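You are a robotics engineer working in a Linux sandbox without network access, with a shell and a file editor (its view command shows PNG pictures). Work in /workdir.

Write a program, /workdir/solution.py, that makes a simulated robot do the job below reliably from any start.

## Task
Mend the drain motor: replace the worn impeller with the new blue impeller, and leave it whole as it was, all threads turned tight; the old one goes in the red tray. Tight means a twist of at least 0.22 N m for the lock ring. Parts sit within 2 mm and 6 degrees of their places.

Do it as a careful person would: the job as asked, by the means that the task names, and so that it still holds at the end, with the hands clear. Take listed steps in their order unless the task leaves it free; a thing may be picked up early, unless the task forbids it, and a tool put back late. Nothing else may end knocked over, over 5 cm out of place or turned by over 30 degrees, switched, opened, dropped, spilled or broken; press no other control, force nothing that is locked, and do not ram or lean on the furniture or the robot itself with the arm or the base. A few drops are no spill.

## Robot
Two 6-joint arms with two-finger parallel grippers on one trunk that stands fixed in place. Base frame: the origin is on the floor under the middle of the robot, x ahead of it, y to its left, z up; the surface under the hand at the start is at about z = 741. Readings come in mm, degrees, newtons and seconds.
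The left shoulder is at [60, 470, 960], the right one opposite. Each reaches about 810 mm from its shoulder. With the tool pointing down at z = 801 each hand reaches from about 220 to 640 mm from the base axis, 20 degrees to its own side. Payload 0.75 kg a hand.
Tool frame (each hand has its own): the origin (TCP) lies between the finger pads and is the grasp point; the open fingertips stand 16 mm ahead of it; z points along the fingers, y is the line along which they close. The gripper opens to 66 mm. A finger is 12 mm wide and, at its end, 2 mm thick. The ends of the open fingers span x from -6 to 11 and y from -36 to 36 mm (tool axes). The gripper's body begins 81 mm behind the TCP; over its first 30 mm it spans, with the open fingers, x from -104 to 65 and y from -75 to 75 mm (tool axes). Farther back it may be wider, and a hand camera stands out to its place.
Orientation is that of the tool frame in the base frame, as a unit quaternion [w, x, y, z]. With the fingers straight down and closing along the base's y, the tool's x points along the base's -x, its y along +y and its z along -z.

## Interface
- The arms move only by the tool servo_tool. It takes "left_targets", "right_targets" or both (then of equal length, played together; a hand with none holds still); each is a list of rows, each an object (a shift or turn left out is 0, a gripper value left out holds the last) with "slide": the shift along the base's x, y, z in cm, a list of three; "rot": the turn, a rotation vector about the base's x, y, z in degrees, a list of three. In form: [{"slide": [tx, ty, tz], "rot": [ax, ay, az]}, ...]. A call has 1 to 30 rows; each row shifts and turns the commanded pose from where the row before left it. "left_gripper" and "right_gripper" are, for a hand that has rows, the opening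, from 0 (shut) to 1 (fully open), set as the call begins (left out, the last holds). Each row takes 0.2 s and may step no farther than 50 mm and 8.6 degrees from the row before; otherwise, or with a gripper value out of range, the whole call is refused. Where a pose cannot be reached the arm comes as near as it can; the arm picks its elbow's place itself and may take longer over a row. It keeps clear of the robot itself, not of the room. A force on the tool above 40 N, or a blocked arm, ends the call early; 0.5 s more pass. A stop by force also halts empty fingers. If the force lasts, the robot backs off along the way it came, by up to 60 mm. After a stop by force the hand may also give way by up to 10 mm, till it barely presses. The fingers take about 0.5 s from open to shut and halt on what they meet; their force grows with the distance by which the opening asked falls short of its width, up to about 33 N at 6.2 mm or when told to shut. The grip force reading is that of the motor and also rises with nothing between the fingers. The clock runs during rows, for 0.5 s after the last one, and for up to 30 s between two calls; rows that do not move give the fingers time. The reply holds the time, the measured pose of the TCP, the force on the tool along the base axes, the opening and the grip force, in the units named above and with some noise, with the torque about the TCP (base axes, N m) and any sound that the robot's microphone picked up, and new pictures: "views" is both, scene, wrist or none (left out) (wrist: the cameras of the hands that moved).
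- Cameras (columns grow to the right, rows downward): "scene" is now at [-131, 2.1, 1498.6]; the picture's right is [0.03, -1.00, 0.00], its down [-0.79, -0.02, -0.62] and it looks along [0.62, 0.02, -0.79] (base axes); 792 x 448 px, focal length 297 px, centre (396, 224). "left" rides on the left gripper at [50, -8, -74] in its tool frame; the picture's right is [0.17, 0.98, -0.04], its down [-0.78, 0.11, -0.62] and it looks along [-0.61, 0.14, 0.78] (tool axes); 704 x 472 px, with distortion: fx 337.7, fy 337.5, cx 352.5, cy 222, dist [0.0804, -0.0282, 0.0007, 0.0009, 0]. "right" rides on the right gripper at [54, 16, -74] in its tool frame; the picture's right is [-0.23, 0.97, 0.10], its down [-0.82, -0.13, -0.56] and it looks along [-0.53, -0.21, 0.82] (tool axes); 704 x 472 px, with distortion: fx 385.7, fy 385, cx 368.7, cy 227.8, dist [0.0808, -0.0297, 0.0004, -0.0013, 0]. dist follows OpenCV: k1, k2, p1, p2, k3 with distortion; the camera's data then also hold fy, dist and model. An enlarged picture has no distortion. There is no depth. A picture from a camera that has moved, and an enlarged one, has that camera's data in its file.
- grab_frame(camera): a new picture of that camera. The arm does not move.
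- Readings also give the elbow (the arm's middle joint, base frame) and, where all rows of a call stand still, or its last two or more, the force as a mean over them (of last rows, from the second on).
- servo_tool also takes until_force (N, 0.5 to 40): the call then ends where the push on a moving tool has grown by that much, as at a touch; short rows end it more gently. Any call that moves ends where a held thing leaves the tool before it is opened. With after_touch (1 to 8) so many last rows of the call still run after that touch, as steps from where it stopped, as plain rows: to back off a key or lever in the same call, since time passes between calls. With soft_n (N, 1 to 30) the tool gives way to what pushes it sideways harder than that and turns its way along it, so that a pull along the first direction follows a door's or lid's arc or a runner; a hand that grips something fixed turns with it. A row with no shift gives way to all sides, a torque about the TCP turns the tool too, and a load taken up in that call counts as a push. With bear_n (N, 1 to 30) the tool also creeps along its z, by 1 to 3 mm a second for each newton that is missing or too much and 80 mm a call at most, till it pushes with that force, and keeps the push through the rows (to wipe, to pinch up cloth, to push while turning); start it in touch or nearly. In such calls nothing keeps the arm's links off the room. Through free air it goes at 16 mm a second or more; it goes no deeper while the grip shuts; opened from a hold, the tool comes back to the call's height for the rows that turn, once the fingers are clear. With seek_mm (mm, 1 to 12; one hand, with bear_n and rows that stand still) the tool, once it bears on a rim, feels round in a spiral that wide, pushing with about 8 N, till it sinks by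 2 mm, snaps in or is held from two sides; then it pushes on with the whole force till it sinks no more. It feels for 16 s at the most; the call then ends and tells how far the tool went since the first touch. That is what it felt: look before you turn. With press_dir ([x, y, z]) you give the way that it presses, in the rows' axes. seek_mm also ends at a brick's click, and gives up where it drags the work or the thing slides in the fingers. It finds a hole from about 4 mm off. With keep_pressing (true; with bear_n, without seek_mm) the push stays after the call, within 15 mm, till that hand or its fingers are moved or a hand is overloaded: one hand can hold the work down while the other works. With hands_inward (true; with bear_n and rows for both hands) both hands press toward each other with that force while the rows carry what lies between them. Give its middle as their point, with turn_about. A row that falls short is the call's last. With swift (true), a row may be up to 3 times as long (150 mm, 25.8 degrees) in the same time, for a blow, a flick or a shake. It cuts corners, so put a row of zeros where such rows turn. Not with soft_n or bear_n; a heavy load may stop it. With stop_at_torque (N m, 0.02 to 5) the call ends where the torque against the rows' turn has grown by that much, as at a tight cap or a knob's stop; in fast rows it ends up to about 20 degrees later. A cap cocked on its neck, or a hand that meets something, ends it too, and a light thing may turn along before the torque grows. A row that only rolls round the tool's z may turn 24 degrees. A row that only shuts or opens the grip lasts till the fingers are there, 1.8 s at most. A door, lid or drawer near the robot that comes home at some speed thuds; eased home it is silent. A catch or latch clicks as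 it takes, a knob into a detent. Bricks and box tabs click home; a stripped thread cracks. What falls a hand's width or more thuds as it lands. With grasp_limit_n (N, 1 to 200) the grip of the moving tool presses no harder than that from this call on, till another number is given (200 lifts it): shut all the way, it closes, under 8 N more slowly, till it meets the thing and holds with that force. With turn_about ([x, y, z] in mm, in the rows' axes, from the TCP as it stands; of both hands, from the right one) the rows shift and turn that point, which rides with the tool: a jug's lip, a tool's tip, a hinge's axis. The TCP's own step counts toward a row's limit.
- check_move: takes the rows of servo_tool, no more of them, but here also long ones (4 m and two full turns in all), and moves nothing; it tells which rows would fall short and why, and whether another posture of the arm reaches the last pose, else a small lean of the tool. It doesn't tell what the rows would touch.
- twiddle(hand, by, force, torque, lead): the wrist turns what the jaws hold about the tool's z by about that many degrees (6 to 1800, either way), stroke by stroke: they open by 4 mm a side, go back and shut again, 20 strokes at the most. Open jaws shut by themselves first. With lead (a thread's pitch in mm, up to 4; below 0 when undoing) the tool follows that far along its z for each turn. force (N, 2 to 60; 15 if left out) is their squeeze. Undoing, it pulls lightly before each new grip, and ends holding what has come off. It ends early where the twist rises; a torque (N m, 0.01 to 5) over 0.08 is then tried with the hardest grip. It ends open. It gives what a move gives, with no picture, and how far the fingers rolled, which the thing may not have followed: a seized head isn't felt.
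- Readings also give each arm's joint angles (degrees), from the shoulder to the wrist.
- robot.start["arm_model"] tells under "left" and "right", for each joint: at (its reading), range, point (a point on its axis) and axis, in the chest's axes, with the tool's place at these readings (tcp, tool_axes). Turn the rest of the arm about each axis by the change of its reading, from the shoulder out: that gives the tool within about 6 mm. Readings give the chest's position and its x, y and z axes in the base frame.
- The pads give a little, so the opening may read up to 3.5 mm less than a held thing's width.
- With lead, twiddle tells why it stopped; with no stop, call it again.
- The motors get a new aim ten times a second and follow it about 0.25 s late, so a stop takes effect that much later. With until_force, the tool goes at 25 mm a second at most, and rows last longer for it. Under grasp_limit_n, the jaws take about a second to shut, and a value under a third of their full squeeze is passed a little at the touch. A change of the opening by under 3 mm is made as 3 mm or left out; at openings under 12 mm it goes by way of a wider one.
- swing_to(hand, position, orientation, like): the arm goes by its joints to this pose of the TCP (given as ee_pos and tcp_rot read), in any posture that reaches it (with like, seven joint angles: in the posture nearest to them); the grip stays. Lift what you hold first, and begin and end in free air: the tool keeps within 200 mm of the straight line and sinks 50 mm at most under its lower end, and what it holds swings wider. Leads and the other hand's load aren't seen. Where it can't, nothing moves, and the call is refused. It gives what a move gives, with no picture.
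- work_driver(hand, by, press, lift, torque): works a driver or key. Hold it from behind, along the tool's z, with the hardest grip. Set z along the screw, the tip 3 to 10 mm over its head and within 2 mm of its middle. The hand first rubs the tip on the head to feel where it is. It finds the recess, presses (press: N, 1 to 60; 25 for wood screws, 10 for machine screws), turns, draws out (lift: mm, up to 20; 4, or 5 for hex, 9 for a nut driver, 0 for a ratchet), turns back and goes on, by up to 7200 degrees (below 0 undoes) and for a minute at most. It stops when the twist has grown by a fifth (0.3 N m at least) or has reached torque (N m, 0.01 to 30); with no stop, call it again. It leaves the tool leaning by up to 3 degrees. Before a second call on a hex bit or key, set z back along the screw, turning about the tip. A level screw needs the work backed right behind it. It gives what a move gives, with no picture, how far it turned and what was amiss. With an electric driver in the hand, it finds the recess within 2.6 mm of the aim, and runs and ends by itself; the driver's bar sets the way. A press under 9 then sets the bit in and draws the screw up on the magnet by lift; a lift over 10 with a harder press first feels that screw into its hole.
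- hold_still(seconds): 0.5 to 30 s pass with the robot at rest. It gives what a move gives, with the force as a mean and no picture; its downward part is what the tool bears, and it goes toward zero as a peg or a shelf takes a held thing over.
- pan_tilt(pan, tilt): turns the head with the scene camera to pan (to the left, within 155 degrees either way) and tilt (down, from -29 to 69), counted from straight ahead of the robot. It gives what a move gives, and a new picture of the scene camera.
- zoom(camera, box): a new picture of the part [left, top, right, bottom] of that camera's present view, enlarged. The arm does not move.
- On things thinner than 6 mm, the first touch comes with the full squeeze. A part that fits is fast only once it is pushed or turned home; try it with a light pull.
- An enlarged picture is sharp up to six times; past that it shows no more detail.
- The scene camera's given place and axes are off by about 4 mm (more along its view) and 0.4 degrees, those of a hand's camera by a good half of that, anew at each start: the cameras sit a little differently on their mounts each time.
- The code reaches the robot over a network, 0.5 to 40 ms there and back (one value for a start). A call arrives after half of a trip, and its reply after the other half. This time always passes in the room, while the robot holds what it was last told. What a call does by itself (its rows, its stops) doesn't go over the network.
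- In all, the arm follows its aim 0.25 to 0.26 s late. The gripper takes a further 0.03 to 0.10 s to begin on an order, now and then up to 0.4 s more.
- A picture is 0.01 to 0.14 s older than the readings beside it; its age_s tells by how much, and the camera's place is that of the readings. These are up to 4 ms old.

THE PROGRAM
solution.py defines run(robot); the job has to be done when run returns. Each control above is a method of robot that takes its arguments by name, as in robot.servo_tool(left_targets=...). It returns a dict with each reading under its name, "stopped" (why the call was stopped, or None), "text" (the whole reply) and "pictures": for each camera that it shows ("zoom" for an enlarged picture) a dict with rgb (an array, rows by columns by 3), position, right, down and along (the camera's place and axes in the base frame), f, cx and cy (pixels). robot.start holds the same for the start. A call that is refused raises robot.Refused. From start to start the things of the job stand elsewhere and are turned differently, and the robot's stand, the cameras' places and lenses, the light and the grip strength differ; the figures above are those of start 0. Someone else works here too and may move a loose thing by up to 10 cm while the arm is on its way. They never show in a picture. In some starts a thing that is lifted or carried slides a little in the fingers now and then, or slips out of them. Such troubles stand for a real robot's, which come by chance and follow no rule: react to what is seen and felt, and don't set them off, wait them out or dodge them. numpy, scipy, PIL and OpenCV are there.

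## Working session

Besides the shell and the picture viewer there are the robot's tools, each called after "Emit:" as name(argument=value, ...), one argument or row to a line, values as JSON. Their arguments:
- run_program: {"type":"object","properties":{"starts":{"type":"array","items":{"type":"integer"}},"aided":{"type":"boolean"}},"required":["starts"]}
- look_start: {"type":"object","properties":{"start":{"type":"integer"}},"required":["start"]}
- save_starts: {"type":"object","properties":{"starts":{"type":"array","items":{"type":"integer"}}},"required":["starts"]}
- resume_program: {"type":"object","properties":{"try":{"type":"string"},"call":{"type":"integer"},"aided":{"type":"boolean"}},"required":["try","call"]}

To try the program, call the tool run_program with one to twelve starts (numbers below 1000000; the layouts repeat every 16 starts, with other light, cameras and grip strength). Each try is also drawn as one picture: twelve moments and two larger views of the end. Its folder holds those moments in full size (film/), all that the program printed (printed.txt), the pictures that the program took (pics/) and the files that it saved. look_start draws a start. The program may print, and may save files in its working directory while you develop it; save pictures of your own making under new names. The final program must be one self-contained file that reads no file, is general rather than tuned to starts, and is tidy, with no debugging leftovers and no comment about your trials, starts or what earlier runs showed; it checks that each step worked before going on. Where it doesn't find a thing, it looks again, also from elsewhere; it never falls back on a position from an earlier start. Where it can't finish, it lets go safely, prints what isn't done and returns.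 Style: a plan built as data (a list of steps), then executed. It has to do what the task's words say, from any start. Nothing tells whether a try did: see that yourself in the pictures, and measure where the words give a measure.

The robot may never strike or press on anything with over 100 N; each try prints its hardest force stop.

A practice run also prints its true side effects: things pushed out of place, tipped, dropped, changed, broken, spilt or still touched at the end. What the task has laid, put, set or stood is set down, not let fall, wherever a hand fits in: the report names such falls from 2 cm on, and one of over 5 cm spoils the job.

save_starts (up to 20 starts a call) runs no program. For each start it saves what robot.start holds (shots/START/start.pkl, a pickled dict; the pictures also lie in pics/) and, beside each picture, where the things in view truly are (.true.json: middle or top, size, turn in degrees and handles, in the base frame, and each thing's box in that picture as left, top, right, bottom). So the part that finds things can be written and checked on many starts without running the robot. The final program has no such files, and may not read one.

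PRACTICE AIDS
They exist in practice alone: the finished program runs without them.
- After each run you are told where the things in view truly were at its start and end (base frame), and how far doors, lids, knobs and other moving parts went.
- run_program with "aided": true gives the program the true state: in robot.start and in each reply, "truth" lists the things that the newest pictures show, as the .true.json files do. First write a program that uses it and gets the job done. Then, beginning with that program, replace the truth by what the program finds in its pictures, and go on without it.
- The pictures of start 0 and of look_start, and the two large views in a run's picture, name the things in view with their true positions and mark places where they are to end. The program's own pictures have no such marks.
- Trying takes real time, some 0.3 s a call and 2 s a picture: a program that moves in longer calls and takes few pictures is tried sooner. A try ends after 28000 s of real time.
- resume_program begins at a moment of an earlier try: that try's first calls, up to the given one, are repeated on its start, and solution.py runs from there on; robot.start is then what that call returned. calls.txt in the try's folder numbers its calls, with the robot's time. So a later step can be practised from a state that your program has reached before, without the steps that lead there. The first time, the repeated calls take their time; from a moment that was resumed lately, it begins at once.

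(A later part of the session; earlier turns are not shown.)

```bash
cd /workdir && cat mk.sh && wc -l src/* && cat src/e_job.py
```

```text
#!/bin/bash
# mk.sh [final]
cd /workdir
if [ "$1" = final ]; then cat src/[a-y]_*.py | grep -v "^ *log(" > solution.py; else cat src/[a-z]_*.py > solution.py; fi
python3 -m py_compile solution.py
   88 src/a_head.py
  156 src/b_shapes.py
  213 src/c_vision.py
  251 src/d_arm.py
  721 src/e_job.py
   57 src/z_debug.py
 1486 total
# ----------------------------------------------------------------- the job

PAD = np.array([2.0, 0.0, 8.0])  # the middle of the finger pads in the tool frame
TIP = np.array([4.0, 0.0, 18.2])  # and their ends
BODY = [(x, y, z) for x in (-104, -50, 10, 65) for y in (-75, -25, 25, 75) for z in (-81, -130)]  # of the gripper
SEEN = 0.3                       # the share of a model's edges that must agree,
SURE = 0.42                      # and the share that leaves no doubt
RING_DOWN = 62.0                 # height of the lock ring when it is screwed down
PITCH = 2.0                      # of its thread
TIGHT = 0.28                     # N m: the twist asked for, with a margin for the reading's noise
STROKE = 288                     # how far the wrist turns it in one grip
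ATTEMPTS = 5


@dataclass(eq=False)
class Part:
    """A part of the pump, with nominal sizes."""
    name: str
    looks: list         # its edge models where it stands,
    fallen: list        # and where it has fallen over
    tone: tuple         # how it stands out against the bench, if in one way only
    under: Round        # the motor as it looks without this part
    radius: float
    hold: float         # height above its underside at which it is gripped
    width: float        # its width there
    clear: float        # height of its underside above the board where it clears the motor,
    entry: float        # where it starts to engage,
    seat: float         # and where it comes to rest
    peeks: tuple        # how far out and up from there to hold it, for the camera to see the motor
    fitted: bool = True
    pose: Pose = None
    approach: tuple = ()  # the lean and roll of the hand that takes it where it has fallen over


def leaning(point, way, lean, roll=0.0):
    """The tool with its pads at a point and its wrist leaning toward a heading."""
    return Pose(point, turn(UP * way) @ turn([0, lean, 0]) @ turn(UP * roll) @ TOOL_DOWN) @ Pose(-PAD)


class Job:
    def __init__(self, robot):
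        self.robot = robot
        self.arms = [Arm(robot, side) for side in ("left", "right")]
        self.arm = None     # the arm that works on the motor
        self.level, self.scale = BENCH, 1.0
        self.scene_error = np.zeros(3)
        self.twists = [0.1] * 5     # as read while the ring is run down: mostly the wrist's own friction
        self.first_view = self.map = self.bare = self.board = self.tray = self.motor = self.motor_home = None
        self.ring = Part("lock ring", LOOSE_RING, [], DARK, COVERED_MOTOR, radius=29.2, hold=11.5, width=56.2,
                         clear=106, entry=74.5, seat=67.5, peeks=((-72, 6), (0, -21)))
        self.cover = Part("pump cover", [COVER], [FALLEN_COVER], WHITE, OPEN_MOTOR, radius=24.3, hold=31, width=22.6,
                          clear=86, entry=70.5, seat=64, peeks=((25, 30),))
        self.worn = Part("worn impeller", WORN_IMPELLER, FALLEN_WORN_IMPELLER, (), BARE_MOTOR, radius=18.5,
                         hold=26, width=12, clear=72, entry=71.5, seat=52, peeks=((22, 14),))
        self.new = replace(self.worn, name="blue impeller", looks=[NEW_IMPELLER], fallen=[FALLEN_NEW_IMPELLER],
                           tone=BLUE, fitted=False)
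        self.parts = self.ring, self.cover, self.worn, self.new

    # Moving about

    def over_motor(self, height):
        return self.motor + UP * height * self.scale

    def on_motor(self, point):
        return length((point - self.motor)[:2]) < 15

    def arm_for(self, places, lean):
        """The working arm if it gets to all the places with at most that lean, else the arm that leans less."""
        leans = {arm: arm.tilt_to_reach(places + UP * 105).max() for arm in self.arms}
        return self.arm if leans[self.arm] <= max(lean, min(leans.values()) + 6) else min(leans, key=leans.get)

    def has_room(self, arm, tool):
        """Whether the arm manages a pose, with the gripper's body above all that stands on and around the board."""
        body = tool.place(BODY)
        bare = sample(self.bare, (body - self.map.grid[0, 0])[:, 1::-1] / Survey.CELL, 0)
        behind = body[:, 0] - np.percentile(self.map.grid[self.board][:, 0], 98)
        heights = [np.where(bare, 12, 45), 92 * (length((body - self.motor)[:, :2]) < 75), 1.2 * behind,
                   90 * (body[:, 0] < Survey.AREA[0][0])]
        return np.all(body[:, 2] - self.level > heights) and arm.manages(tool)

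    def rise(self, arm, height):
        if arm.tool.at[2] < height - 5:
            arm.move(arm.tool.shifted(UP * (height - arm.tool.at[2])), speed=15)

    def travel(self, arm, goal, **options):
        """Go up, across and down to a pose, with the other arm out of the way."""
        self.stand_aside(self.arms[arm is self.arms[0]])
        way = np.linspace(arm.tool.at, goal.at, 30)[:, :2]
        swings = angle(arm.tool.axis, goal.axis) > 25
        if swings or length(way[-1] - way[0]) > 45:
            past_motor = swings or length(way - self.motor[:2]).min() < 110
            top = max(goal.at[2], self.level + (150 * self.scale if past_motor else 105))
            self.rise(arm, top)
            arm.anchor()
            arm.move(goal.shifted(UP * (top - goal.at[2])))
        self.rise(arm, goal.at[2])
        arm.move(goal, speed=15, **options)

    def stand_aside(self, arm):
        aside = np.array([330, 0.94 * arm.shoulder[1], BENCH + 250])
        if length(aside - arm.tool.at) > 30:
            self.rise(arm, self.level + 150)
            arm.anchor()
            arm.move(arm.stance(aside), speed=40)

    # Looking

    def survey(self):
        """Map the bench with the scene camera."""
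        for arm in self.arms:
            self.stand_aside(arm)
        for pan, tilt in ((0, 52), (12, 58), (-12, 46)):
            scene = View(self.robot.pan_tilt(pan=pan, tilt=tilt)["pictures"]["scene"])
            corners = scene.project([[x, y, self.level] for x in Survey.AREA[0] for y in Survey.AREA[1]])
            corners = corners.clip(0, scene.clear.shape[::-1])
            box = np.r_[corners.min(0), corners.max(0)].astype(int).tolist()
            view = View(self.robot.zoom(camera="scene", box=box)["pictures"]["zoom"])
            view.camera = view.camera.shifted(-self.scene_error)
            self.map = Survey(view, self.level)
            trays = self.map.trays()
            if trays:
                self.tray, self.first_view = trays[0], self.first_view or view
                self.bare, self.board = self.map.board(self.tray)
                return
        raise Failed("the red tray is not in sight")

    def see(self, view, looks, guess, name, least=SEEN, **search):
        """The pose of the look that fits best; brown ones are no use on the motor, where they match its bore."""
        looks = [look for look in looks if look.tone != BROWN or not self.on_motor(guess.at)]
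        fits = [locate(view, look, guess, self.scale, **search) for look in looks]
        agreement, pose = max(fits, key=lambda fit: fit[0], default=(0, None))
        if agreement < least:
            raise Failed(f"the {name} is not seen where it should be")
        return pose

    def see_motor(self, view, *looks, within=14, least=SEEN):
        """Measure where the motor stands, as the working arm sees it."""
        pose = self.see(view, looks, Pose(self.motor), "motor", least, within=within, height=0.5, tilt=0.1)
        self.motor = np.r_[pose.at[:2], self.level]
        return Pose(self.motor)

    def follow_motor(self, view, look):
        """Measure the motor anew; a faint fit will do where it bears out the last measurement."""
        with suppress(Failed):
            return self.see_motor(view, look)
        return self.see_motor(view, look, within=3, least=0.2)

    def see_loose(self, view, part, place):
        """Measure a part near a place, whether it stands or has fallen over."""
        with suppress(Failed):
            return self.see(view, part.looks, Pose(place), part.name, SURE, within=35, leans=(25,))
        with suppress(Failed):
            return self.see(view, part.fallen, Pose(place), part.name, SURE, within=35, tilt=12, leans=(60, 112))
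        return self.see(view, part.looks, Pose(place), part.name, within=35, leans=(25,))

    def see_held(self, arm):
        """Measure how the load sits in the fingers; give the picture with the load left out."""
        part = arm.load
        if not self.holds(arm, part):
            raise Failed(f"the {part.name} is not in the fingers")
        view = arm.look()
        part.pose = arm.tool @ arm.held
        if part is not self.worn and abs(arm.slant) < FALLEN:
            part.pose = self.see(view, part.looks, part.pose, part.name, height=3, tilt=12)
            arm.held = arm.tool.inverse() @ part.pose
        if part is not self.ring:
            view.block(view.outline(part.looks[0], part.pose, self.scale)[0])
        log('  held', arm.held.at, turn_of(align(-UP, arm.held.axis)))
        return view

    def holds(self, arm, part):
        return abs(arm.width - part.width * self.scale) < 4

    def motor_places(self):
        return self.map.spots(DARK, 45, 28, ndimage.binary_erosion(self.board, iterations=15))[:3]

    def refind_motor(self):
        """Look for the motor where it was, then wherever the map shows its like; note if its cover is gone."""
        arm, last = self.arm, self.motor
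        for self.motor in [last] + self.motor_places():
            self.travel(arm, arm.stance(self.over_motor(150)), opening=WIDE)
            view = arm.look()
            with suppress(Failed):
                return self.see_motor(view, COVERED_MOTOR, within=35, least=SURE)
            with suppress(Failed):
                self.see_motor(view, OPEN_MOTOR, within=35, least=SURE)
                self.cover.fitted = False
            with suppress(Failed):
                return self.see_motor(view, COVERED_MOTOR, OPEN_MOTOR, BARE_MOTOR, within=35)
        self.motor = last

    def places_of(self, part):
        """Where to look for a loose part: where it was, where new maps show its like, and on the motor."""
        if part.pose:
            yield part.pose.at
        known = [self.motor] + [other.pose.at for other in self.parts if other is not part and other.pose]
        for _ in range(6):
            self.survey()
            off_board = ndimage.distance_transform_edt(~self.board) * Survey.CELL
            spots = self.map.blue_spots(off_board < 45) if part is self.new else []
            spots += self.map.spots(part.tone, 12, 0.9 * part.radius, off_board < 110, self.first_view)
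            spots = [spot for spot in spots if length((known - spot)[:, :2]).min() > 25]
            if not spots:
                break
            known.append(spots[0])
            yield spots[0]
        yield self.over_motor(part.entry - 5)

    def may_be(self, view, part, pose):
        """Whether a fit is not of something else that has a like outline."""
        if part is self.new:
            return view.share(is_blue, pose.place(np.outer(range(5, 30), UP))) > 0.3
        if self.on_motor(pose.at):
            return part is not self.ring or self.cover.fitted
        apart = all(length((pose.at - other.pose.at)[:2]) > 24 for other in (self.ring, self.cover) if other.pose)
        return pose.at[2] < self.level + 55 and (apart or part is not self.worn)

    def find(self, part):
        """Measure a loose part, and give the arm that is then open above it."""
        for place in self.places_of(part):
            arm = self.arm_for([place], lean=28 if part.pose else 15)
            self.travel(arm, arm.stance(place + UP * 90), opening=WIDE)
            with suppress(Failed):
                view = arm.look()
                pose = self.see_loose(view, part, place)
                if self.may_be(view, part, pose):
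                    part.pose = pose
                    self.look_closely(arm, part)
                    return arm
        raise Failed(f"the {part.name} is nowhere to be seen")

    def look_closely(self, arm, part):
        """Measure a part once more, from just above its grasp."""
        part.approach = ()
        if part.fallen and angle(part.pose.axis, UP) > FALLEN:
            self.choose_approach(arm, part)
        self.travel(arm, self.grasp_pose(arm, part).shifted(UP * 27))
        if part.approach:
            with suppress(Failed):
                part.pose = self.see(arm.look(), part.fallen, part.pose, part.name, SURE, within=8, height=4)
        else:
            part.pose = self.see(arm.look(), part.looks, part.pose, part.name, within=8)

    def free_spot(self, radius, cost):
        """The cheapest place on the bare board with that much room."""
        room = ndimage.distance_transform_edt(np.pad(self.bare, 1))[1:-1, 1:-1] * Survey.CELL
        for part in self.parts:
            if part.pose and not part.fitted:
                room = np.minimum(room, length((self.map.grid - part.pose.at)[..., :2]) - part.radius - 15)
        room = np.minimum(room, length(self.map.grid - self.motor) - 80)
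        places, room = self.map.grid[room > 25], room[room > 25]
        if not len(places):
            raise Failed("there is no room on the board")
        return places[np.argmin(cost(places) + 10 * np.maximum(radius - room, 0))]

    def spot_for(self, arm):
        """A place near the motor that this arm reaches, and the working arm from straight above."""
        return self.free_spot(55, lambda places: length(places - self.motor)
                              + 3 * np.abs(length((places - self.arm.shoulder)[:, :2]) - 440).clip(90)
                              + (60 if arm is self.arm else 6) * arm.tilt_to_reach(places + UP * 105))

    # Handling

    def grasp_pose(self, arm, part, roll=0.0):
        point = part.pose.place(UP * part.hold * self.scale)
        if part.approach:
            return leaning(point + 3 * (part.pose.axis + UP), heading(part.pose.axis), *part.approach)
        if part is self.ring:
            roll += (heading(part.pose.axes[:, 0]) - heading(point - arm.shoulder) - roll) % 30 - 15
        tool = arm.stance(point, arm.tilt_to_reach(np.r_[point[:2], self.level + 105]), roll)
        if angle(part.pose.axis, UP) > 10:
            closing = tool.axes[:, 1]
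            square = closing - part.pose.axis * (closing @ part.pose.axis)
            tool = Pose(point, align(closing, square) @ tool.axes)
        return tool @ Pose(-PAD)

    def choose_approach(self, arm, part):
        """Plan to take a fallen part from as near its top as there is room for, or else from straight above."""
        for part.approach in ((36, 0), (30, 0), (24, 0), (35, 180), (18, 0), (28, 180), (10, 0), (0, 0), (0, 180),
< truncated lines 293-411 >
...the ring turning: bear down on it if it is tight, and ease it back if it binds higher up."""
        for by, push in ((14, 14), (26, 24)) if tight else ((9, 6), (14, 6), (18, 14)):
            self.turn_ring(start, by, push)
            if abs(self.arm.twist) - np.median(self.twists) < TIGHT:
                return
            if not tight:
                self.turn_ring(start, -13, push)
        raise Failed("the lock ring does not come loose")

    def run_down(self, push):
        """Screw the gripped ring on by one stroke, or till it is well tight; give the twist that it has met.

        The stroke ends early if the fingers slide down the ring, before they can catch on the pump's outlet.
        """
        start, turned, end, twist, slid = self.arm.tool, 0, STROKE, 0.0, 0.0
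        while turned < end and twist < 1.25 * TIGHT and slid < 3:
            turned += 6 if turned >= 6 and twist < 0.25 * TIGHT else 2
            self.turn_ring(start, -turned, push)
            slid = (start.at - self.arm.tool.at)[2] - turned / 360 * PITCH
            self.twists.append(self.arm.twist)
            twist = self.arm.twist - np.median(self.twists)
            if twist > 0.6 * TIGHT:
                end = min(end, turned + 10)
        log('  TWIST', turned, round(twist, 2), np.median(self.twists))
        return twist

    def unscrew(self):
        """Undo the ring stroke by stroke, till it follows a light pull."""
        arm = self.arm
        for stroke in range(8):
            height = self.grip_ring(-STROKE / 2)
            start = arm.tool
            if stroke == 0 or not 1 < height < 5:
                self.break_loose(start, tight=height < 4)
            self.turn_ring(start, STROKE, push=6)
            if height < 5.8 and stroke < 4:
                self.let_go(arm)
            elif self.pull_off(arm, firmer=3 * max(stroke - 4, 0)):
                return
        raise Failed("the lock ring does not come off")

    def slide_motor(self, to):
        """Shift the whole motor by its ring, with most of its weight taken off the board."""
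        arm = self.arm
        self.grip_ring()
        start, shift = arm.tool, to - self.motor
        for offset in (UP * 10, shift + UP * 10, shift):
            arm.move(start.shifted(offset), speed=4, free=False)
        self.motor = self.motor + (arm.tool.at - start.at) * [1, 1, 0]
        self.let_go(arm)
        self.see_motor(arm.look(), COVERED_MOTOR)
        if not self.on_motor(to):
            raise Failed("the motor has not followed the hand")

    def calibrate(self):
        """Measure the whole motor, and the working arm's errors with it, from several sides."""
        arm, sightings, pose, self.scale = self.arm, [], Pose(self.motor), 1.0
        for height, out, roll, within in ((165, 0, 0, 40), (135, 0, 0, 12), (135, -25, 0, 8), (170, 10, 0, 8),
                                          (135, 0, 110, 10), (135, 0, -110, 10)):
            point = pose.place(UP * 95) + arm.facing(pose.at) @ [out, 0, height - 95]
            self.travel(arm, arm.stance(point, roll=roll), opening=WIDE)
            view = arm.look()
            pose = self.see(view, [WHOLE_MOTOR], pose, "motor", within=within)
            sightings.append((arm.flange, arm.hand(arm.flange).inverse() @ view.camera,
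                              view.camera.inverse() @ pose @ Pose(UP * 95)))
        middle, self.scale = arm.calibrate(sightings)
        self.motor = middle - UP * 95 * self.scale
        self.level = self.motor[2]
        self.ring.pose = Pose(self.over_motor(RING_DOWN), pose.axes)
        log('CAL', self.motor, round(self.scale, 4), 'lean', arm.lean, 'mount', arm.mount.at + arm.fingers)

    def pull_off(self, arm, firmer=0):
        """Draw the load up clear of the motor, or leave it there if the motor comes along; tell which."""
        part, rest = arm.load, arm.tool
        free, clear = (rest.shifted(UP * np.maximum(self.over_motor(height) - rest.place(arm.held.at), least))
                       for height, least in ((part.entry + 2, 6), (part.clear + 14, 16)))
        if arm.creep(free, lag=6 + firmer if part is self.ring else 28) and not arm.heavy:
            arm.move(clear, speed=5)
            if not arm.heavy:
                part.fitted = False
                return True
        arm.move(rest, speed=3, free=False)
        self.let_go(arm)
        return False

    def take_off(self, arm, part):
        """Take a part off the motor; give the arm that holds it."""
        if part is self.ring:
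            self.unscrew()
        else:
            if part.fitted:
                self.travel(arm, arm.stance(self.over_motor(part.seat + part.hold + 38)), opening=WIDE)
                view, shape = arm.look(), COVERED_MOTOR if part is self.cover else OPEN_MOTOR
                motor = (self.see_motor(view, shape) if arm is self.arm else
                         self.see(view, [shape], Pose(self.motor), "motor", within=20, height=8, tilt=3))
                part.pose, arm.offset = motor @ Pose(UP * part.seat * self.scale), motor.at - self.motor
            self.close_on(arm, part)
            if not self.pull_off(arm):
                raise Failed(f"the {part.name} does not come off")
        self.see_held(arm)
        return arm

    def engage(self, part):
        """Hold a part over the motor and lower it, again and again till it enters."""
        arm, peeks, facing = self.arm, part.peeks, self.arm.facing(self.motor)
        for offset in ((0, 0), (-0.4, 0), (-1, 0), (0.9, 0), (-0.4, 0.9), (-0.4, -0.9), (-1.8, 0)):
            for out, up in peeks:
                self.travel(arm, self.carry_pose(self.over_motor(part.clear) + facing @ [out, 0, up]))
                self.follow_motor(self.see_held(arm), part.under)
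                if angle(arm.held.axis, -UP) > 9:
                    raise Failed(f"the {part.name} has tipped in the fingers")
            peeks, mouth = peeks[-1:], self.over_motor(part.entry) + facing @ [*offset, 0]
            if out:
                arm.move(self.carry_pose(self.over_motor(part.clear + 10)), speed=8)
            arm.move(self.carry_pose(mouth + UP * 5), speed=6)
            arm.trim(mouth, arm.held.at, 0.4)
            arm.creep(self.carry_pose(mouth - UP * 4), lag=4)
            log('  PECK', offset, (arm.tool.place(arm.held.at) - self.over_motor(part.entry)) @ facing)
            if (arm.tool.place(arm.held.at) - mouth)[2] < -2.8:
                return
        raise Failed(f"the {part.name} does not go on")

    def press_impeller(self):
        """Push the impeller down with the shut fingertips; tell whether it is home."""
        arm, top = self.arm, self.over_motor(self.new.seat + 33)
        touch = arm.stance(top, 0) @ Pose(-TIP)
        arm.move(touch.shifted(UP * 26), speed=6)
        arm.grip(0)
        arm.move(touch.shifted(UP * (self.new.pose.at - self.over_motor(self.new.seat) + 6)), speed=6)
        arm.creep(touch.shifted(UP * -5), lag=16)
        log('  PRESS', (arm.tool.place(TIP) - top) @ arm.facing(top), arm.force)
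        height = (arm.tool.place(TIP) - top)[2]
        arm.relax()
        arm.move(touch.shifted(UP * 18), speed=6)
        arm.grip(WIDE)
        self.see_motor(arm.look(), OPEN_MOTOR)
        return -3 < height < 2

    def cover_sits(self):
        self.arm.grip(WIDE)
        view, place = self.arm.look(), self.over_motor(self.cover.seat)
        self.cover.pose = self.see(view, [COVER], Pose(place), self.cover.name)
        log('  SEATED', self.cover.pose.at - place, angle(self.cover.pose.axis, UP).round(1))
        return (self.cover.pose.at - place)[2] < 2.5 and angle(self.cover.pose.axis, UP) < 3

    def ring_sits(self):
        return self.see_ring() < 10.5

    # The steps of the plan

    def find_motor(self):
        self.survey()
        for self.motor in self.motor_places():
            free_side = self.motor + 40 * unit(self.motor - self.tray)
            self.arm = min(self.arms, key=lambda arm: length(free_side - arm.shoulder))
            with suppress(Failed):
                return self.calibrate()
        raise Failed("the motor is nowhere to be seen")

    def draw_in(self):
        """Bring the motor nearer if the hand cannot stand upright over it."""
        beyond = length((self.motor - self.arm.shoulder)[:2]) - 550
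        if beyond > 10:
            self.motor_home = self.motor if self.motor_home is None else self.motor_home
            self.slide_motor(self.motor - self.arm.facing(self.motor)[:, 0] * beyond)
        if self.motor_home is not None:
            self.calibrate()

    def map_bench(self):
        """Correct the scene camera so that it sees the motor where the working arm does."""
        self.survey()
        agreement, seen = locate(self.map.view, WHOLE_MOTOR, Pose(self.motor, self.ring.pose.axes), self.scale,
                                 within=25, height=0.5, tilt=0.1)
        if agreement > SEEN:
            self.scene_error, self.first_view = self.scene_error + seen.at - self.motor, None
            self.survey()
        log('  TRAY', self.tray, self.scene_error)

    def set_aside(self, part):
        self.put_aside(self.take_off(self.arm, part) if part.fitted else self.pick(part))

    def discard(self, part):
        if not part.fitted and self.map.filled(self.tray):
            return
        arm = self.take_off(self.arm_for([self.motor, self.tray], lean=28), part) if part.fitted else self.pick(part)
        around = turn(np.outer(np.arange(0, 360, 10), UP))[:, 0] * 30
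        for _ in range(3):
            floor = self.tray + arm.offset + UP * 4
            self.hover(arm, floor)
            if self.see_held(arm).share(is_red, floor + around) > 0.8:
                self.set_down(arm, floor)
            self.survey()
            if not arm.load:
                break
        if arm.load or not self.map.filled(self.tray):
            raise Failed(f"the {part.name} is not in the tray")

    def fit(self, part, sits):
        """Put a part in its place on the motor; sits tells whether it is there."""
        arm = self.arm
        if arm.load is not part:
            self.fetch(part)
        self.engage(part)
        arm.creep(self.carry_pose(self.over_motor(part.seat - 3)), lag=8)
        log('  HOME', (arm.tool.place(arm.held.at) - self.over_motor(part.seat)) @ arm.facing(self.motor))
        self.let_go(arm)
        if not sits():
            raise Failed(f"the {part.name} does not sit in its place")
        part.fitted = True

    def start_ring(self):
        """Set the ring on its thread; the cover goes back first if it has come off with the ring."""
        ring = self.ring
        if not self.cover.fitted:
            self.set_aside(ring)
            self.fit(self.cover, self.cover_sits)
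        with suppress(Failed):
            ring.fitted = not self.arm.load and self.on_motor(ring.pose.at) and self.ring_sits()
        if not ring.fitted:
            self.fit(ring, self.ring_sits)

    def tighten(self):
        """Run the ring down till two grips in a row find it tight; where it binds too high, start it anew."""
        twist = 0.0
        for _ in range(14):
            if not self.ring.fitted:
                self.start_ring()
            height = self.grip_ring(STROKE / 2)
            before, twist = twist, self.run_down(push=14 if height < 4.5 and twist > TIGHT / 2 else 5)
            self.let_go(self.arm)
            if min(before, twist) >= TIGHT:
                if any(self.see_ring(roll) < 2.5 for roll in (0, 90, -90)):
                    return
                self.unscrew()
        raise Failed("the lock ring does not run down tight")

    def clear_up(self):
        if self.motor_home is not None:
            self.slide_motor(self.motor_home)
        for arm in self.arms:
            self.stand_aside(arm)

    def regroup(self):
        """Get back to empty hands and a fresh view, after a step has gone wrong."""
        for arm in self.arms:
            arm.relax()
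            part, last = arm.load, arm.tool.place(arm.held.at)
            if part and not self.holds(arm, part):
                part.fitted = part.fitted and last[2] < self.over_motor(part.entry)[2]
                stayed = part.fitted or self.on_motor(last)
                part.pose = Pose(self.over_motor(part.seat) if stayed else np.r_[last[:2], self.level])
                arm.load = None
            if not arm.load:
                arm.grip(arm.width + 25)
            elif part is self.ring and length(last - self.over_motor(part.seat)) < 5:
                self.let_go(arm)
            elif self.on_motor(last):
                self.pull_off(arm)
        self.survey()
        for arm in self.arms:
            if arm.load:
                self.put_aside(arm)
        if self.ring.pose:
            self.refind_motor()

    def withdraw(self, arm):
        """Set down what a hand may still hold, and get it out of the way."""
        if arm.load:
            arm.creep(arm.tool.shifted(UP * (self.level - arm.tool.at[2])), lag=4)
            self.let_go(arm)
        self.stand_aside(arm)


class Step(NamedTuple):
    words: str
    action: Callable
    arguments: tuple = ()


def plan(job):
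    return [
        Step("find the motor", job.find_motor),
        Step("have the motor within reach", job.draw_in),
        Step("map the bench", job.map_bench),
        Step("unscrew the lock ring and set it aside", job.set_aside, (job.ring,)),
        Step("lift off the pump cover and set it aside", job.set_aside, (job.cover,)),
        Step("lay the worn impeller in the red tray", job.discard, (job.worn,)),
        Step("push the blue impeller onto the shaft", job.fit, (job.new, job.press_impeller)),
        Step("put the pump cover back", job.fit, (job.cover, job.cover_sits)),
        Step("put the lock ring back", job.start_ring),
        Step("turn the lock ring tight", job.tighten),
        Step("leave the motor in its place, with the hands clear", job.clear_up),
    ]


def succeeds(job, words, action, *arguments):
    try:
        log('STEP', words)
        action(*arguments)
    except (Failed, job.robot.Refused, ValueError, cv2.error) as trouble:
        print(f"Trouble in '{words}': {trouble}")
        return False
    return True


def carry_out(job, step):
    """Try a step till it has worked; tell whether it has."""
    for _ in range(ATTEMPTS):
        if succeeds(job, step.words, step.action, *step.arguments):
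            return True
        if not any(succeeds(job, "free the hands and look again", job.regroup) for _ in range(ATTEMPTS)):
            break
    return False


def run(robot):
    job = Job(robot)
    steps = plan(job)
    while steps and carry_out(job, steps[0]):
        steps.pop(0)
    for arm in job.arms:
        with suppress(Failed, robot.Refused):
            job.withdraw(arm)
    print("Not done: " + "; ".join(step.words for step in steps) if steps else "The drain motor is mended.")
```

```bash
cd /workdir && cat src/d_arm.py; cat dev/z_cal.py; cat ed.py
```

```text
# -------------------------------------------------------------------- arms

class Chain:
    """Kinematics of one arm, from the robot's own model of it."""
    JOINTS = [0, 1, 3, 4, 5, 6]

    def __init__(self, model, chest):
        self.rest, self.limits, points, axes = (np.array(model[key])[self.JOINTS]
                                                for key in ("at", "range", "point", "axis"))
        self.points, self.axes = points + chest, unit(axes)
        self.tool = Pose(np.add(model["tcp"], chest), frame(model["tool_axes"]))

    def forward(self, joints):
        """The tool's pose, and its change with each joint."""
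        link, points, axes = Pose(np.zeros(3)), [], []
        for point, axis, rotation in zip(self.points, self.axes, turn(self.axes * (joints - self.rest)[:, None])):
            points.append(link.place(point))
            axes.append(link.axes @ axis)
            link = link @ Pose(point - rotation @ point, rotation)
        tool = link @ self.tool
        return tool, np.c_[np.radians(np.cross(axes, tool.at - points)), axes].T

    def inverse(self, pose, joints):
        for _ in range(60):
            tool, slope = self.forward(joints)
            error = np.r_[pose.at - tool.at, turn_of(pose.axes @ tool.axes.T)]
            step = np.linalg.solve(slope.T @ slope + 0.01 * np.eye(6), slope.T @ error)
            joints = np.clip(joints + step * 15 / max(15, np.abs(step).max()), *self.limits.T)
            if np.abs(step).max() < 2e-3:
                break
        return joints


class Arm:
    """One arm, with its sag, joint friction and hand-eye errors taken out."""
    STIFFNESS = 3500.0  # of shoulder and elbow, in N mm per degree
    FIRM = 22.0         # the hardest push, in N

    def __init__(self, robot, side):
        self.robot, self.side = robot, side
        self.chain = Chain(robot.start["arm_model"][side], robot.start["chest position"])
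        self.shoulder = self.chain.points[1]
        self.friction = np.array([0.25, 0.6, 0.5, 0.05, 0.1, 0.35])  # how far a joint trails its aim
        self.sag = np.array([0.0, -1.0, -0.5, 0.0, 0.0, 0.0])       # how far it hangs below it
        self.lean = np.zeros(3)         # error of the read orientation, in axes that turn with the arm
        self.mount = Pose(np.zeros(3))  # error of the read pose that rolls with the hand
        self.drags = [-3.5]             # the force read while the empty hand rises
        self.finger_fits = []
        self.fingers = np.zeros(3)      # where the camera sees the TCP, against where it should
        self.offset = np.zeros(3)       # where this arm finds things, against where the working arm does
        self.load = None                # the part in the fingers
        self.held = Pose(np.zeros(3))   # and its pose in the tool frame
        self.read(robot.start)
        self.aim = self.joints

    def read(self, reply):
        """Take in a reply; the pose reading adds digits to the joint readings."""
        joints = np.array(reply[f"{self.side}_joint angles"])[Chain.JOINTS]
        tool, slope = self.chain.forward(joints)
        axes = Rotation.from_quat(np.roll(reply[f"{self.side}_tcp_rot"], -1)).as_matrix()
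        error = np.r_[reply[f"{self.side}_ee_pos"] - tool.at, turn_of(axes @ tool.axes.T), np.zeros(6)]
        weight = np.repeat([10, 16, 25, 25], 3)
        self.joints = joints + np.linalg.lstsq(np.r_[slope, np.eye(6)] * weight[:, None], error * weight, rcond=None)[0]
        self.flange = self.chain.forward(self.joints)[0]
        self.width = reply[f"{self.side}_gripper_width"]
        self.twist = reply[f"{self.side}_wrist_torque"][2]
        self.force = reply[f"{self.side}_force"][2]

    @property
    def heavy(self):
        """Whether the hand, having just risen, bears more than a light part."""
        return self.force < np.median(self.drags) - 3

    @property
    def slant(self):
        """How far the load's top points away from the wrist, about the line along which the fingers close."""
        return np.degrees(np.arctan2(-self.held.axis[0], -self.held.axis[2]))

    def facing(self, point):
        """Axes with x pointing level from the shoulder toward a point."""
        return turn(UP * heading(point - self.shoulder))

    def hand(self, flange):
        hand = flange @ self.mount
        return Pose(hand.at, turn(self.facing(hand.at) @ self.lean) @ hand.axes)

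    @property
    def tool(self):
        return self.hand(self.flange) @ Pose(self.fingers)

    def joints_for(self, tool, near):
        hand = tool @ Pose(-self.fingers)
        hand = Pose(hand.at, turn(self.facing(hand.at) @ -self.lean) @ hand.axes)
        return self.chain.inverse(hand @ self.mount.inverse(), near)

    def stance(self, point, tilt=None, roll=0.0):
        """The tool at a point, leaning outward by tilt, or by the least that reaches."""
        tilt = self.tilt_to_reach(point) if tilt is None else tilt
        return Pose(point, self.facing(point) @ turn([0, -tilt, 0]) @ turn(UP * roll) @ TOOL_DOWN)

    def tilt_to_reach(self, point):
        """The least outward lean of the tool with which the arm gets to a point; 90 if none does."""
        tilts = np.radians(np.arange(90))
        offset = point - self.shoulder
        wrist = np.hypot(length(offset[..., :2])[..., None] - HAND * np.sin(tilts),
                         offset[..., 2:] + HAND * np.cos(tilts))
        return np.cumprod(wrist > REACH, -1).sum(-1)

    def reachable(self, tool):
        """A pose, leant outward as far as the arm needs to get there."""
        leant = turn(np.outer(np.arange(60), -self.facing(tool.at)[:, 1])) @ tool.axes
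        return Pose(tool.at, leant[length(tool.at - HAND * leant[:, :, 2] - self.shoulder).clip(REACH).argmin()])

    def manages(self, tool):
        """Whether the arm gets to a pose with its wrist well bent and no joint at its limit."""
        joints = self.joints_for(tool, self.chain.rest)
        return (length(tool.at - HAND * tool.axis - self.shoulder) < REACH and joints[4] > 18 and abs(joints[3]) < 80
                and np.abs(joints - self.chain.limits.T).min() > 4)

    def servo(self, aims, opening=None, **options):
        """Play joint aims as rows."""
        if opening is not None:
            options[f"{self.side}_gripper"] = float(np.clip(opening / WIDE, 0, 1))
        for chunk in np.array_split(aims, (len(aims) + 29) // 30):
            poses = [self.chain.forward(aim)[0] for aim in (self.aim, *chunk)]
            rows = [{"slide": ((b.at - a.at) / 10).tolist(), "rot": turn_of(b.axes @ a.axes.T).tolist()}
                    for a, b in zip(poses, poses[1:])]
            reply = self.robot.servo_tool(**{f"{self.side}_targets": rows}, **options)
            self.read(reply)
            self.aim = chunk[-1]
            if reply["stopped"]:
                self.aim = self.joints
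                raise Failed(f"the {self.side} arm {reply['stopped']}")
            if "out of reach" in reply["text"]:
                return self.anchor()

    def anchor(self):
        """Command the present pose absolutely, so that later rows start from a known command."""
        aim = self.joints + self.sag
        pose = self.chain.forward(aim)[0]
        with suppress(self.robot.Refused):
            self.read(self.robot.swing_to(hand=self.side, position=pose.at.tolist(), like=np.insert(aim, 2, 0).tolist(),
                                          orientation=np.roll(Rotation.from_matrix(pose.axes).as_quat(), 1).tolist()))
            self.aim = aim

    def move(self, goal, speed=30.0, spin=6.0, free=True, push=0.0, **options):
        """Go straight to a pose, at so many mm and degrees a row.

        Each joint is aimed ahead by its friction. What is left over after a
        move through free air corrects the estimates of sag and friction.
        """
        start, goal = self.tool, self.reachable(goal)
        roll = self.joints_for(goal, self.joints * [1, 1, 1, 1, 1, 0])[5] - self.joints[5]
        roll *= self.chain.axes[5] @ self.chain.tool.axis
        swing = turn_of(goal.axes @ turn(UP * -roll) @ start.axes.T)
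        rows = 1 + int(max(length(goal.at - start.at) / speed, length(swing + start.axis * roll) / spin,
                           length(swing + goal.axis * roll) / spin))
        path = [self.joints]
        for part in np.arange(1, rows + 1) / rows:
            axes = turn(swing * part) @ start.axes @ turn(UP * roll * part)
            path.append(self.joints_for(Pose(start.at + (goal.at - start.at) * part, axes), path[-1]))
        ways = np.clip(np.diff(path, axis=0) * rows / 0.15, -1, 1)
        ways = np.r_[ways[:1], ways]
        slack = np.clip(self.aim - self.joints - self.sag, -self.friction - 0.1, self.friction + 0.1)
        aims = path + self.sag + self.friction * ways + slack * (1 - np.abs(ways))
        if push:
            lever = np.degrees(self.chain.forward(self.joints)[1][2, 1:3])
            lead = push * lever / self.STIFFNESS + np.sign(lever) * self.friction[1:3]
            aims[:, 1:3] = (path + self.sag)[:, 1:3] - lead
        self.servo([*np.linspace(self.aim, aims[0], 5 if push else 2)[1:-1], *aims, aims[-1]], **options)
        if free:
            if not self.load and (goal.at - start.at)[2] > 15 + 3 * length((goal.at - start.at)[:2]):
                self.drags.append(self.force)
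            short = np.clip(path[-1] - self.joints, -1, 1)
            self.sag = self.sag + short * [0.3, 0.5, 0.4, 0.15, 0.15, 0.2]
            self.friction = np.clip(self.friction + 0.15 * short * ways[-1], 0, 1.2)

    def creep(self, goal, lag):
        """Go up or down to a pose in small steps, keeping to the vertical through it.

        Gives up where the hand is held back by lag mm; tells whether it got there.
        """
        aim = UP * (self.tool.at - goal.at)
        way = -np.sign(aim[2])
        while way * (self.tool.at - goal.at)[2] < 0:
            error = self.tool.at - goal.at
            behind = way * (aim - error)[2]
            if behind > lag or abs(self.force) > self.FIRM:
                return False
            most = 0.35 * max(behind - 1, 0)
            aim = np.r_[(aim - 0.7 * error)[:2].clip(-most, most), aim[2] + 3 * way]
            self.move(goal.shifted(aim), free=False)
        return True

    def trim(self, point, carried, tolerance):
        """Bring a point of the tool frame over a point, by kicks that free the wrist from its friction."""
        aim = self.joints + self.sag
        for attempt in range(10):
            error = (point - self.tool.place(carried))[:2]
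            if length(error) < tolerance:
                return
            step, slope = np.zeros(6), self.chain.forward(self.joints)[1][:2, 3:5] * (1 + carried[2] / HAND)
            step[3:5] = np.linalg.lstsq(slope, error, rcond=None)[0].clip(-2, 2)
            aim = np.r_[aim[:3], (self.joints + self.sag + step)[3:]]
            kick = np.sign(step) * (np.abs(step) > 0.07) * 0.06 * (3 + attempt)
            self.servo([aim + kick, aim])

    def relax(self):
        """Stop pushing on whatever the hand touches."""
        self.servo(np.linspace(self.aim, self.joints + self.sag, 4)[1:])

    def grip(self, opening):
        self.servo([self.aim] * 4, opening)

    def look(self):
        """A picture of the hand's camera, placed truly, with the fingers left out."""
        reply = self.robot.grab_frame(camera=self.side)
        view = View(reply["pictures"][self.side])
        hand = self.hand(self.flange)
        view.camera = hand @ self.flange.inverse() @ view.camera
        if self.width > 62 and len(self.finger_fits) < 7:
            agreement, pose = locate(view, Fingers(self.width), hand, 1.0, within=6.5, height=3, tilt=0.01)
            if agreement > 0.45:
                self.finger_fits.append(hand.inverse().place(pose.at))
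                self.fingers = np.median(self.finger_fits, 0)
        for finger in Fingers(self.width).bodies():
            view.block(self.tool.place(finger))
        return view

    def calibrate(self, sightings):
        """Learn the hand-eye errors from sightings of one upright thing.

        Each sighting is the read flange pose, the camera's pose on the hand and
        the thing's pose before the camera at nominal size. Gives the thing's
        place and scale.
        """
        def misfit(x):
            self.lean, self.mount = x[4:7], Pose(np.r_[x[7:9], 0], turn(np.r_[x[9:11], 0]))
            seen = [self.hand(flange) @ camera @ Pose(thing.at * x[3], thing.axes)
                    for flange, camera, thing in sightings]
            return np.concatenate([np.r_[(pose.at - x[:3]) / [0.25, 0.25, 0.4], pose.axis[:2] / 0.008] for pose in seen]
                                  + [x[4:] / 5])

        flange, camera, thing = sightings[-1]
        best = least_squares(misfit, np.r_[(flange @ camera @ thing).at, 1, np.zeros(7)], loss="soft_l1").x
        log('  MISFIT', round(np.median(np.abs(misfit(best))), 2), best, round(best[3], 3), misfit(best)[:30].reshape(6, 5))
        if np.median(np.abs(misfit(best))) > 2 or not 0.8 < best[3] < 1.2:
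            raise Failed("the views of the motor disagree")
        return best[:3], best[3]


_plan = plan
ATTEMPTS = 1
def plan(job): return _plan(job)[:1]
_cal = Arm.calibrate
def _c(self, sightings):
    _pk.dump(([[tuple(p) for p in s] for s in sightings], self.shoulder), open('cal.pkl', 'wb')); return _cal(self, sightings)
Arm.calibrate = _c
def sub(f,*pairs):
    p='/workdir/src/'+f; t=open(p).read()
    for a,b in zip(pairs[::2],pairs[1::2]):
        assert t.count(a)==1,(t.count(a),a); t=t.replace(a,b)
    open(p,'w').write(t)
def method(f,name,new):
    import re
    p='/workdir/src/'+f; t=open(p).read()
    m=re.search(r'^( *)def '+name+r'\(.*?\n(?=\n+ {0,4}\S|\n*\Z)' ,t,re.S|re.M) if not new.startswith('def') else re.search(r'^def '+name+r'\(.*?\n(?=\n\n\S|\n*\Z)',t,re.S|re.M)
    open(p,'w').write(t[:m.start()]+new+t[m.end()+(not new):])
```

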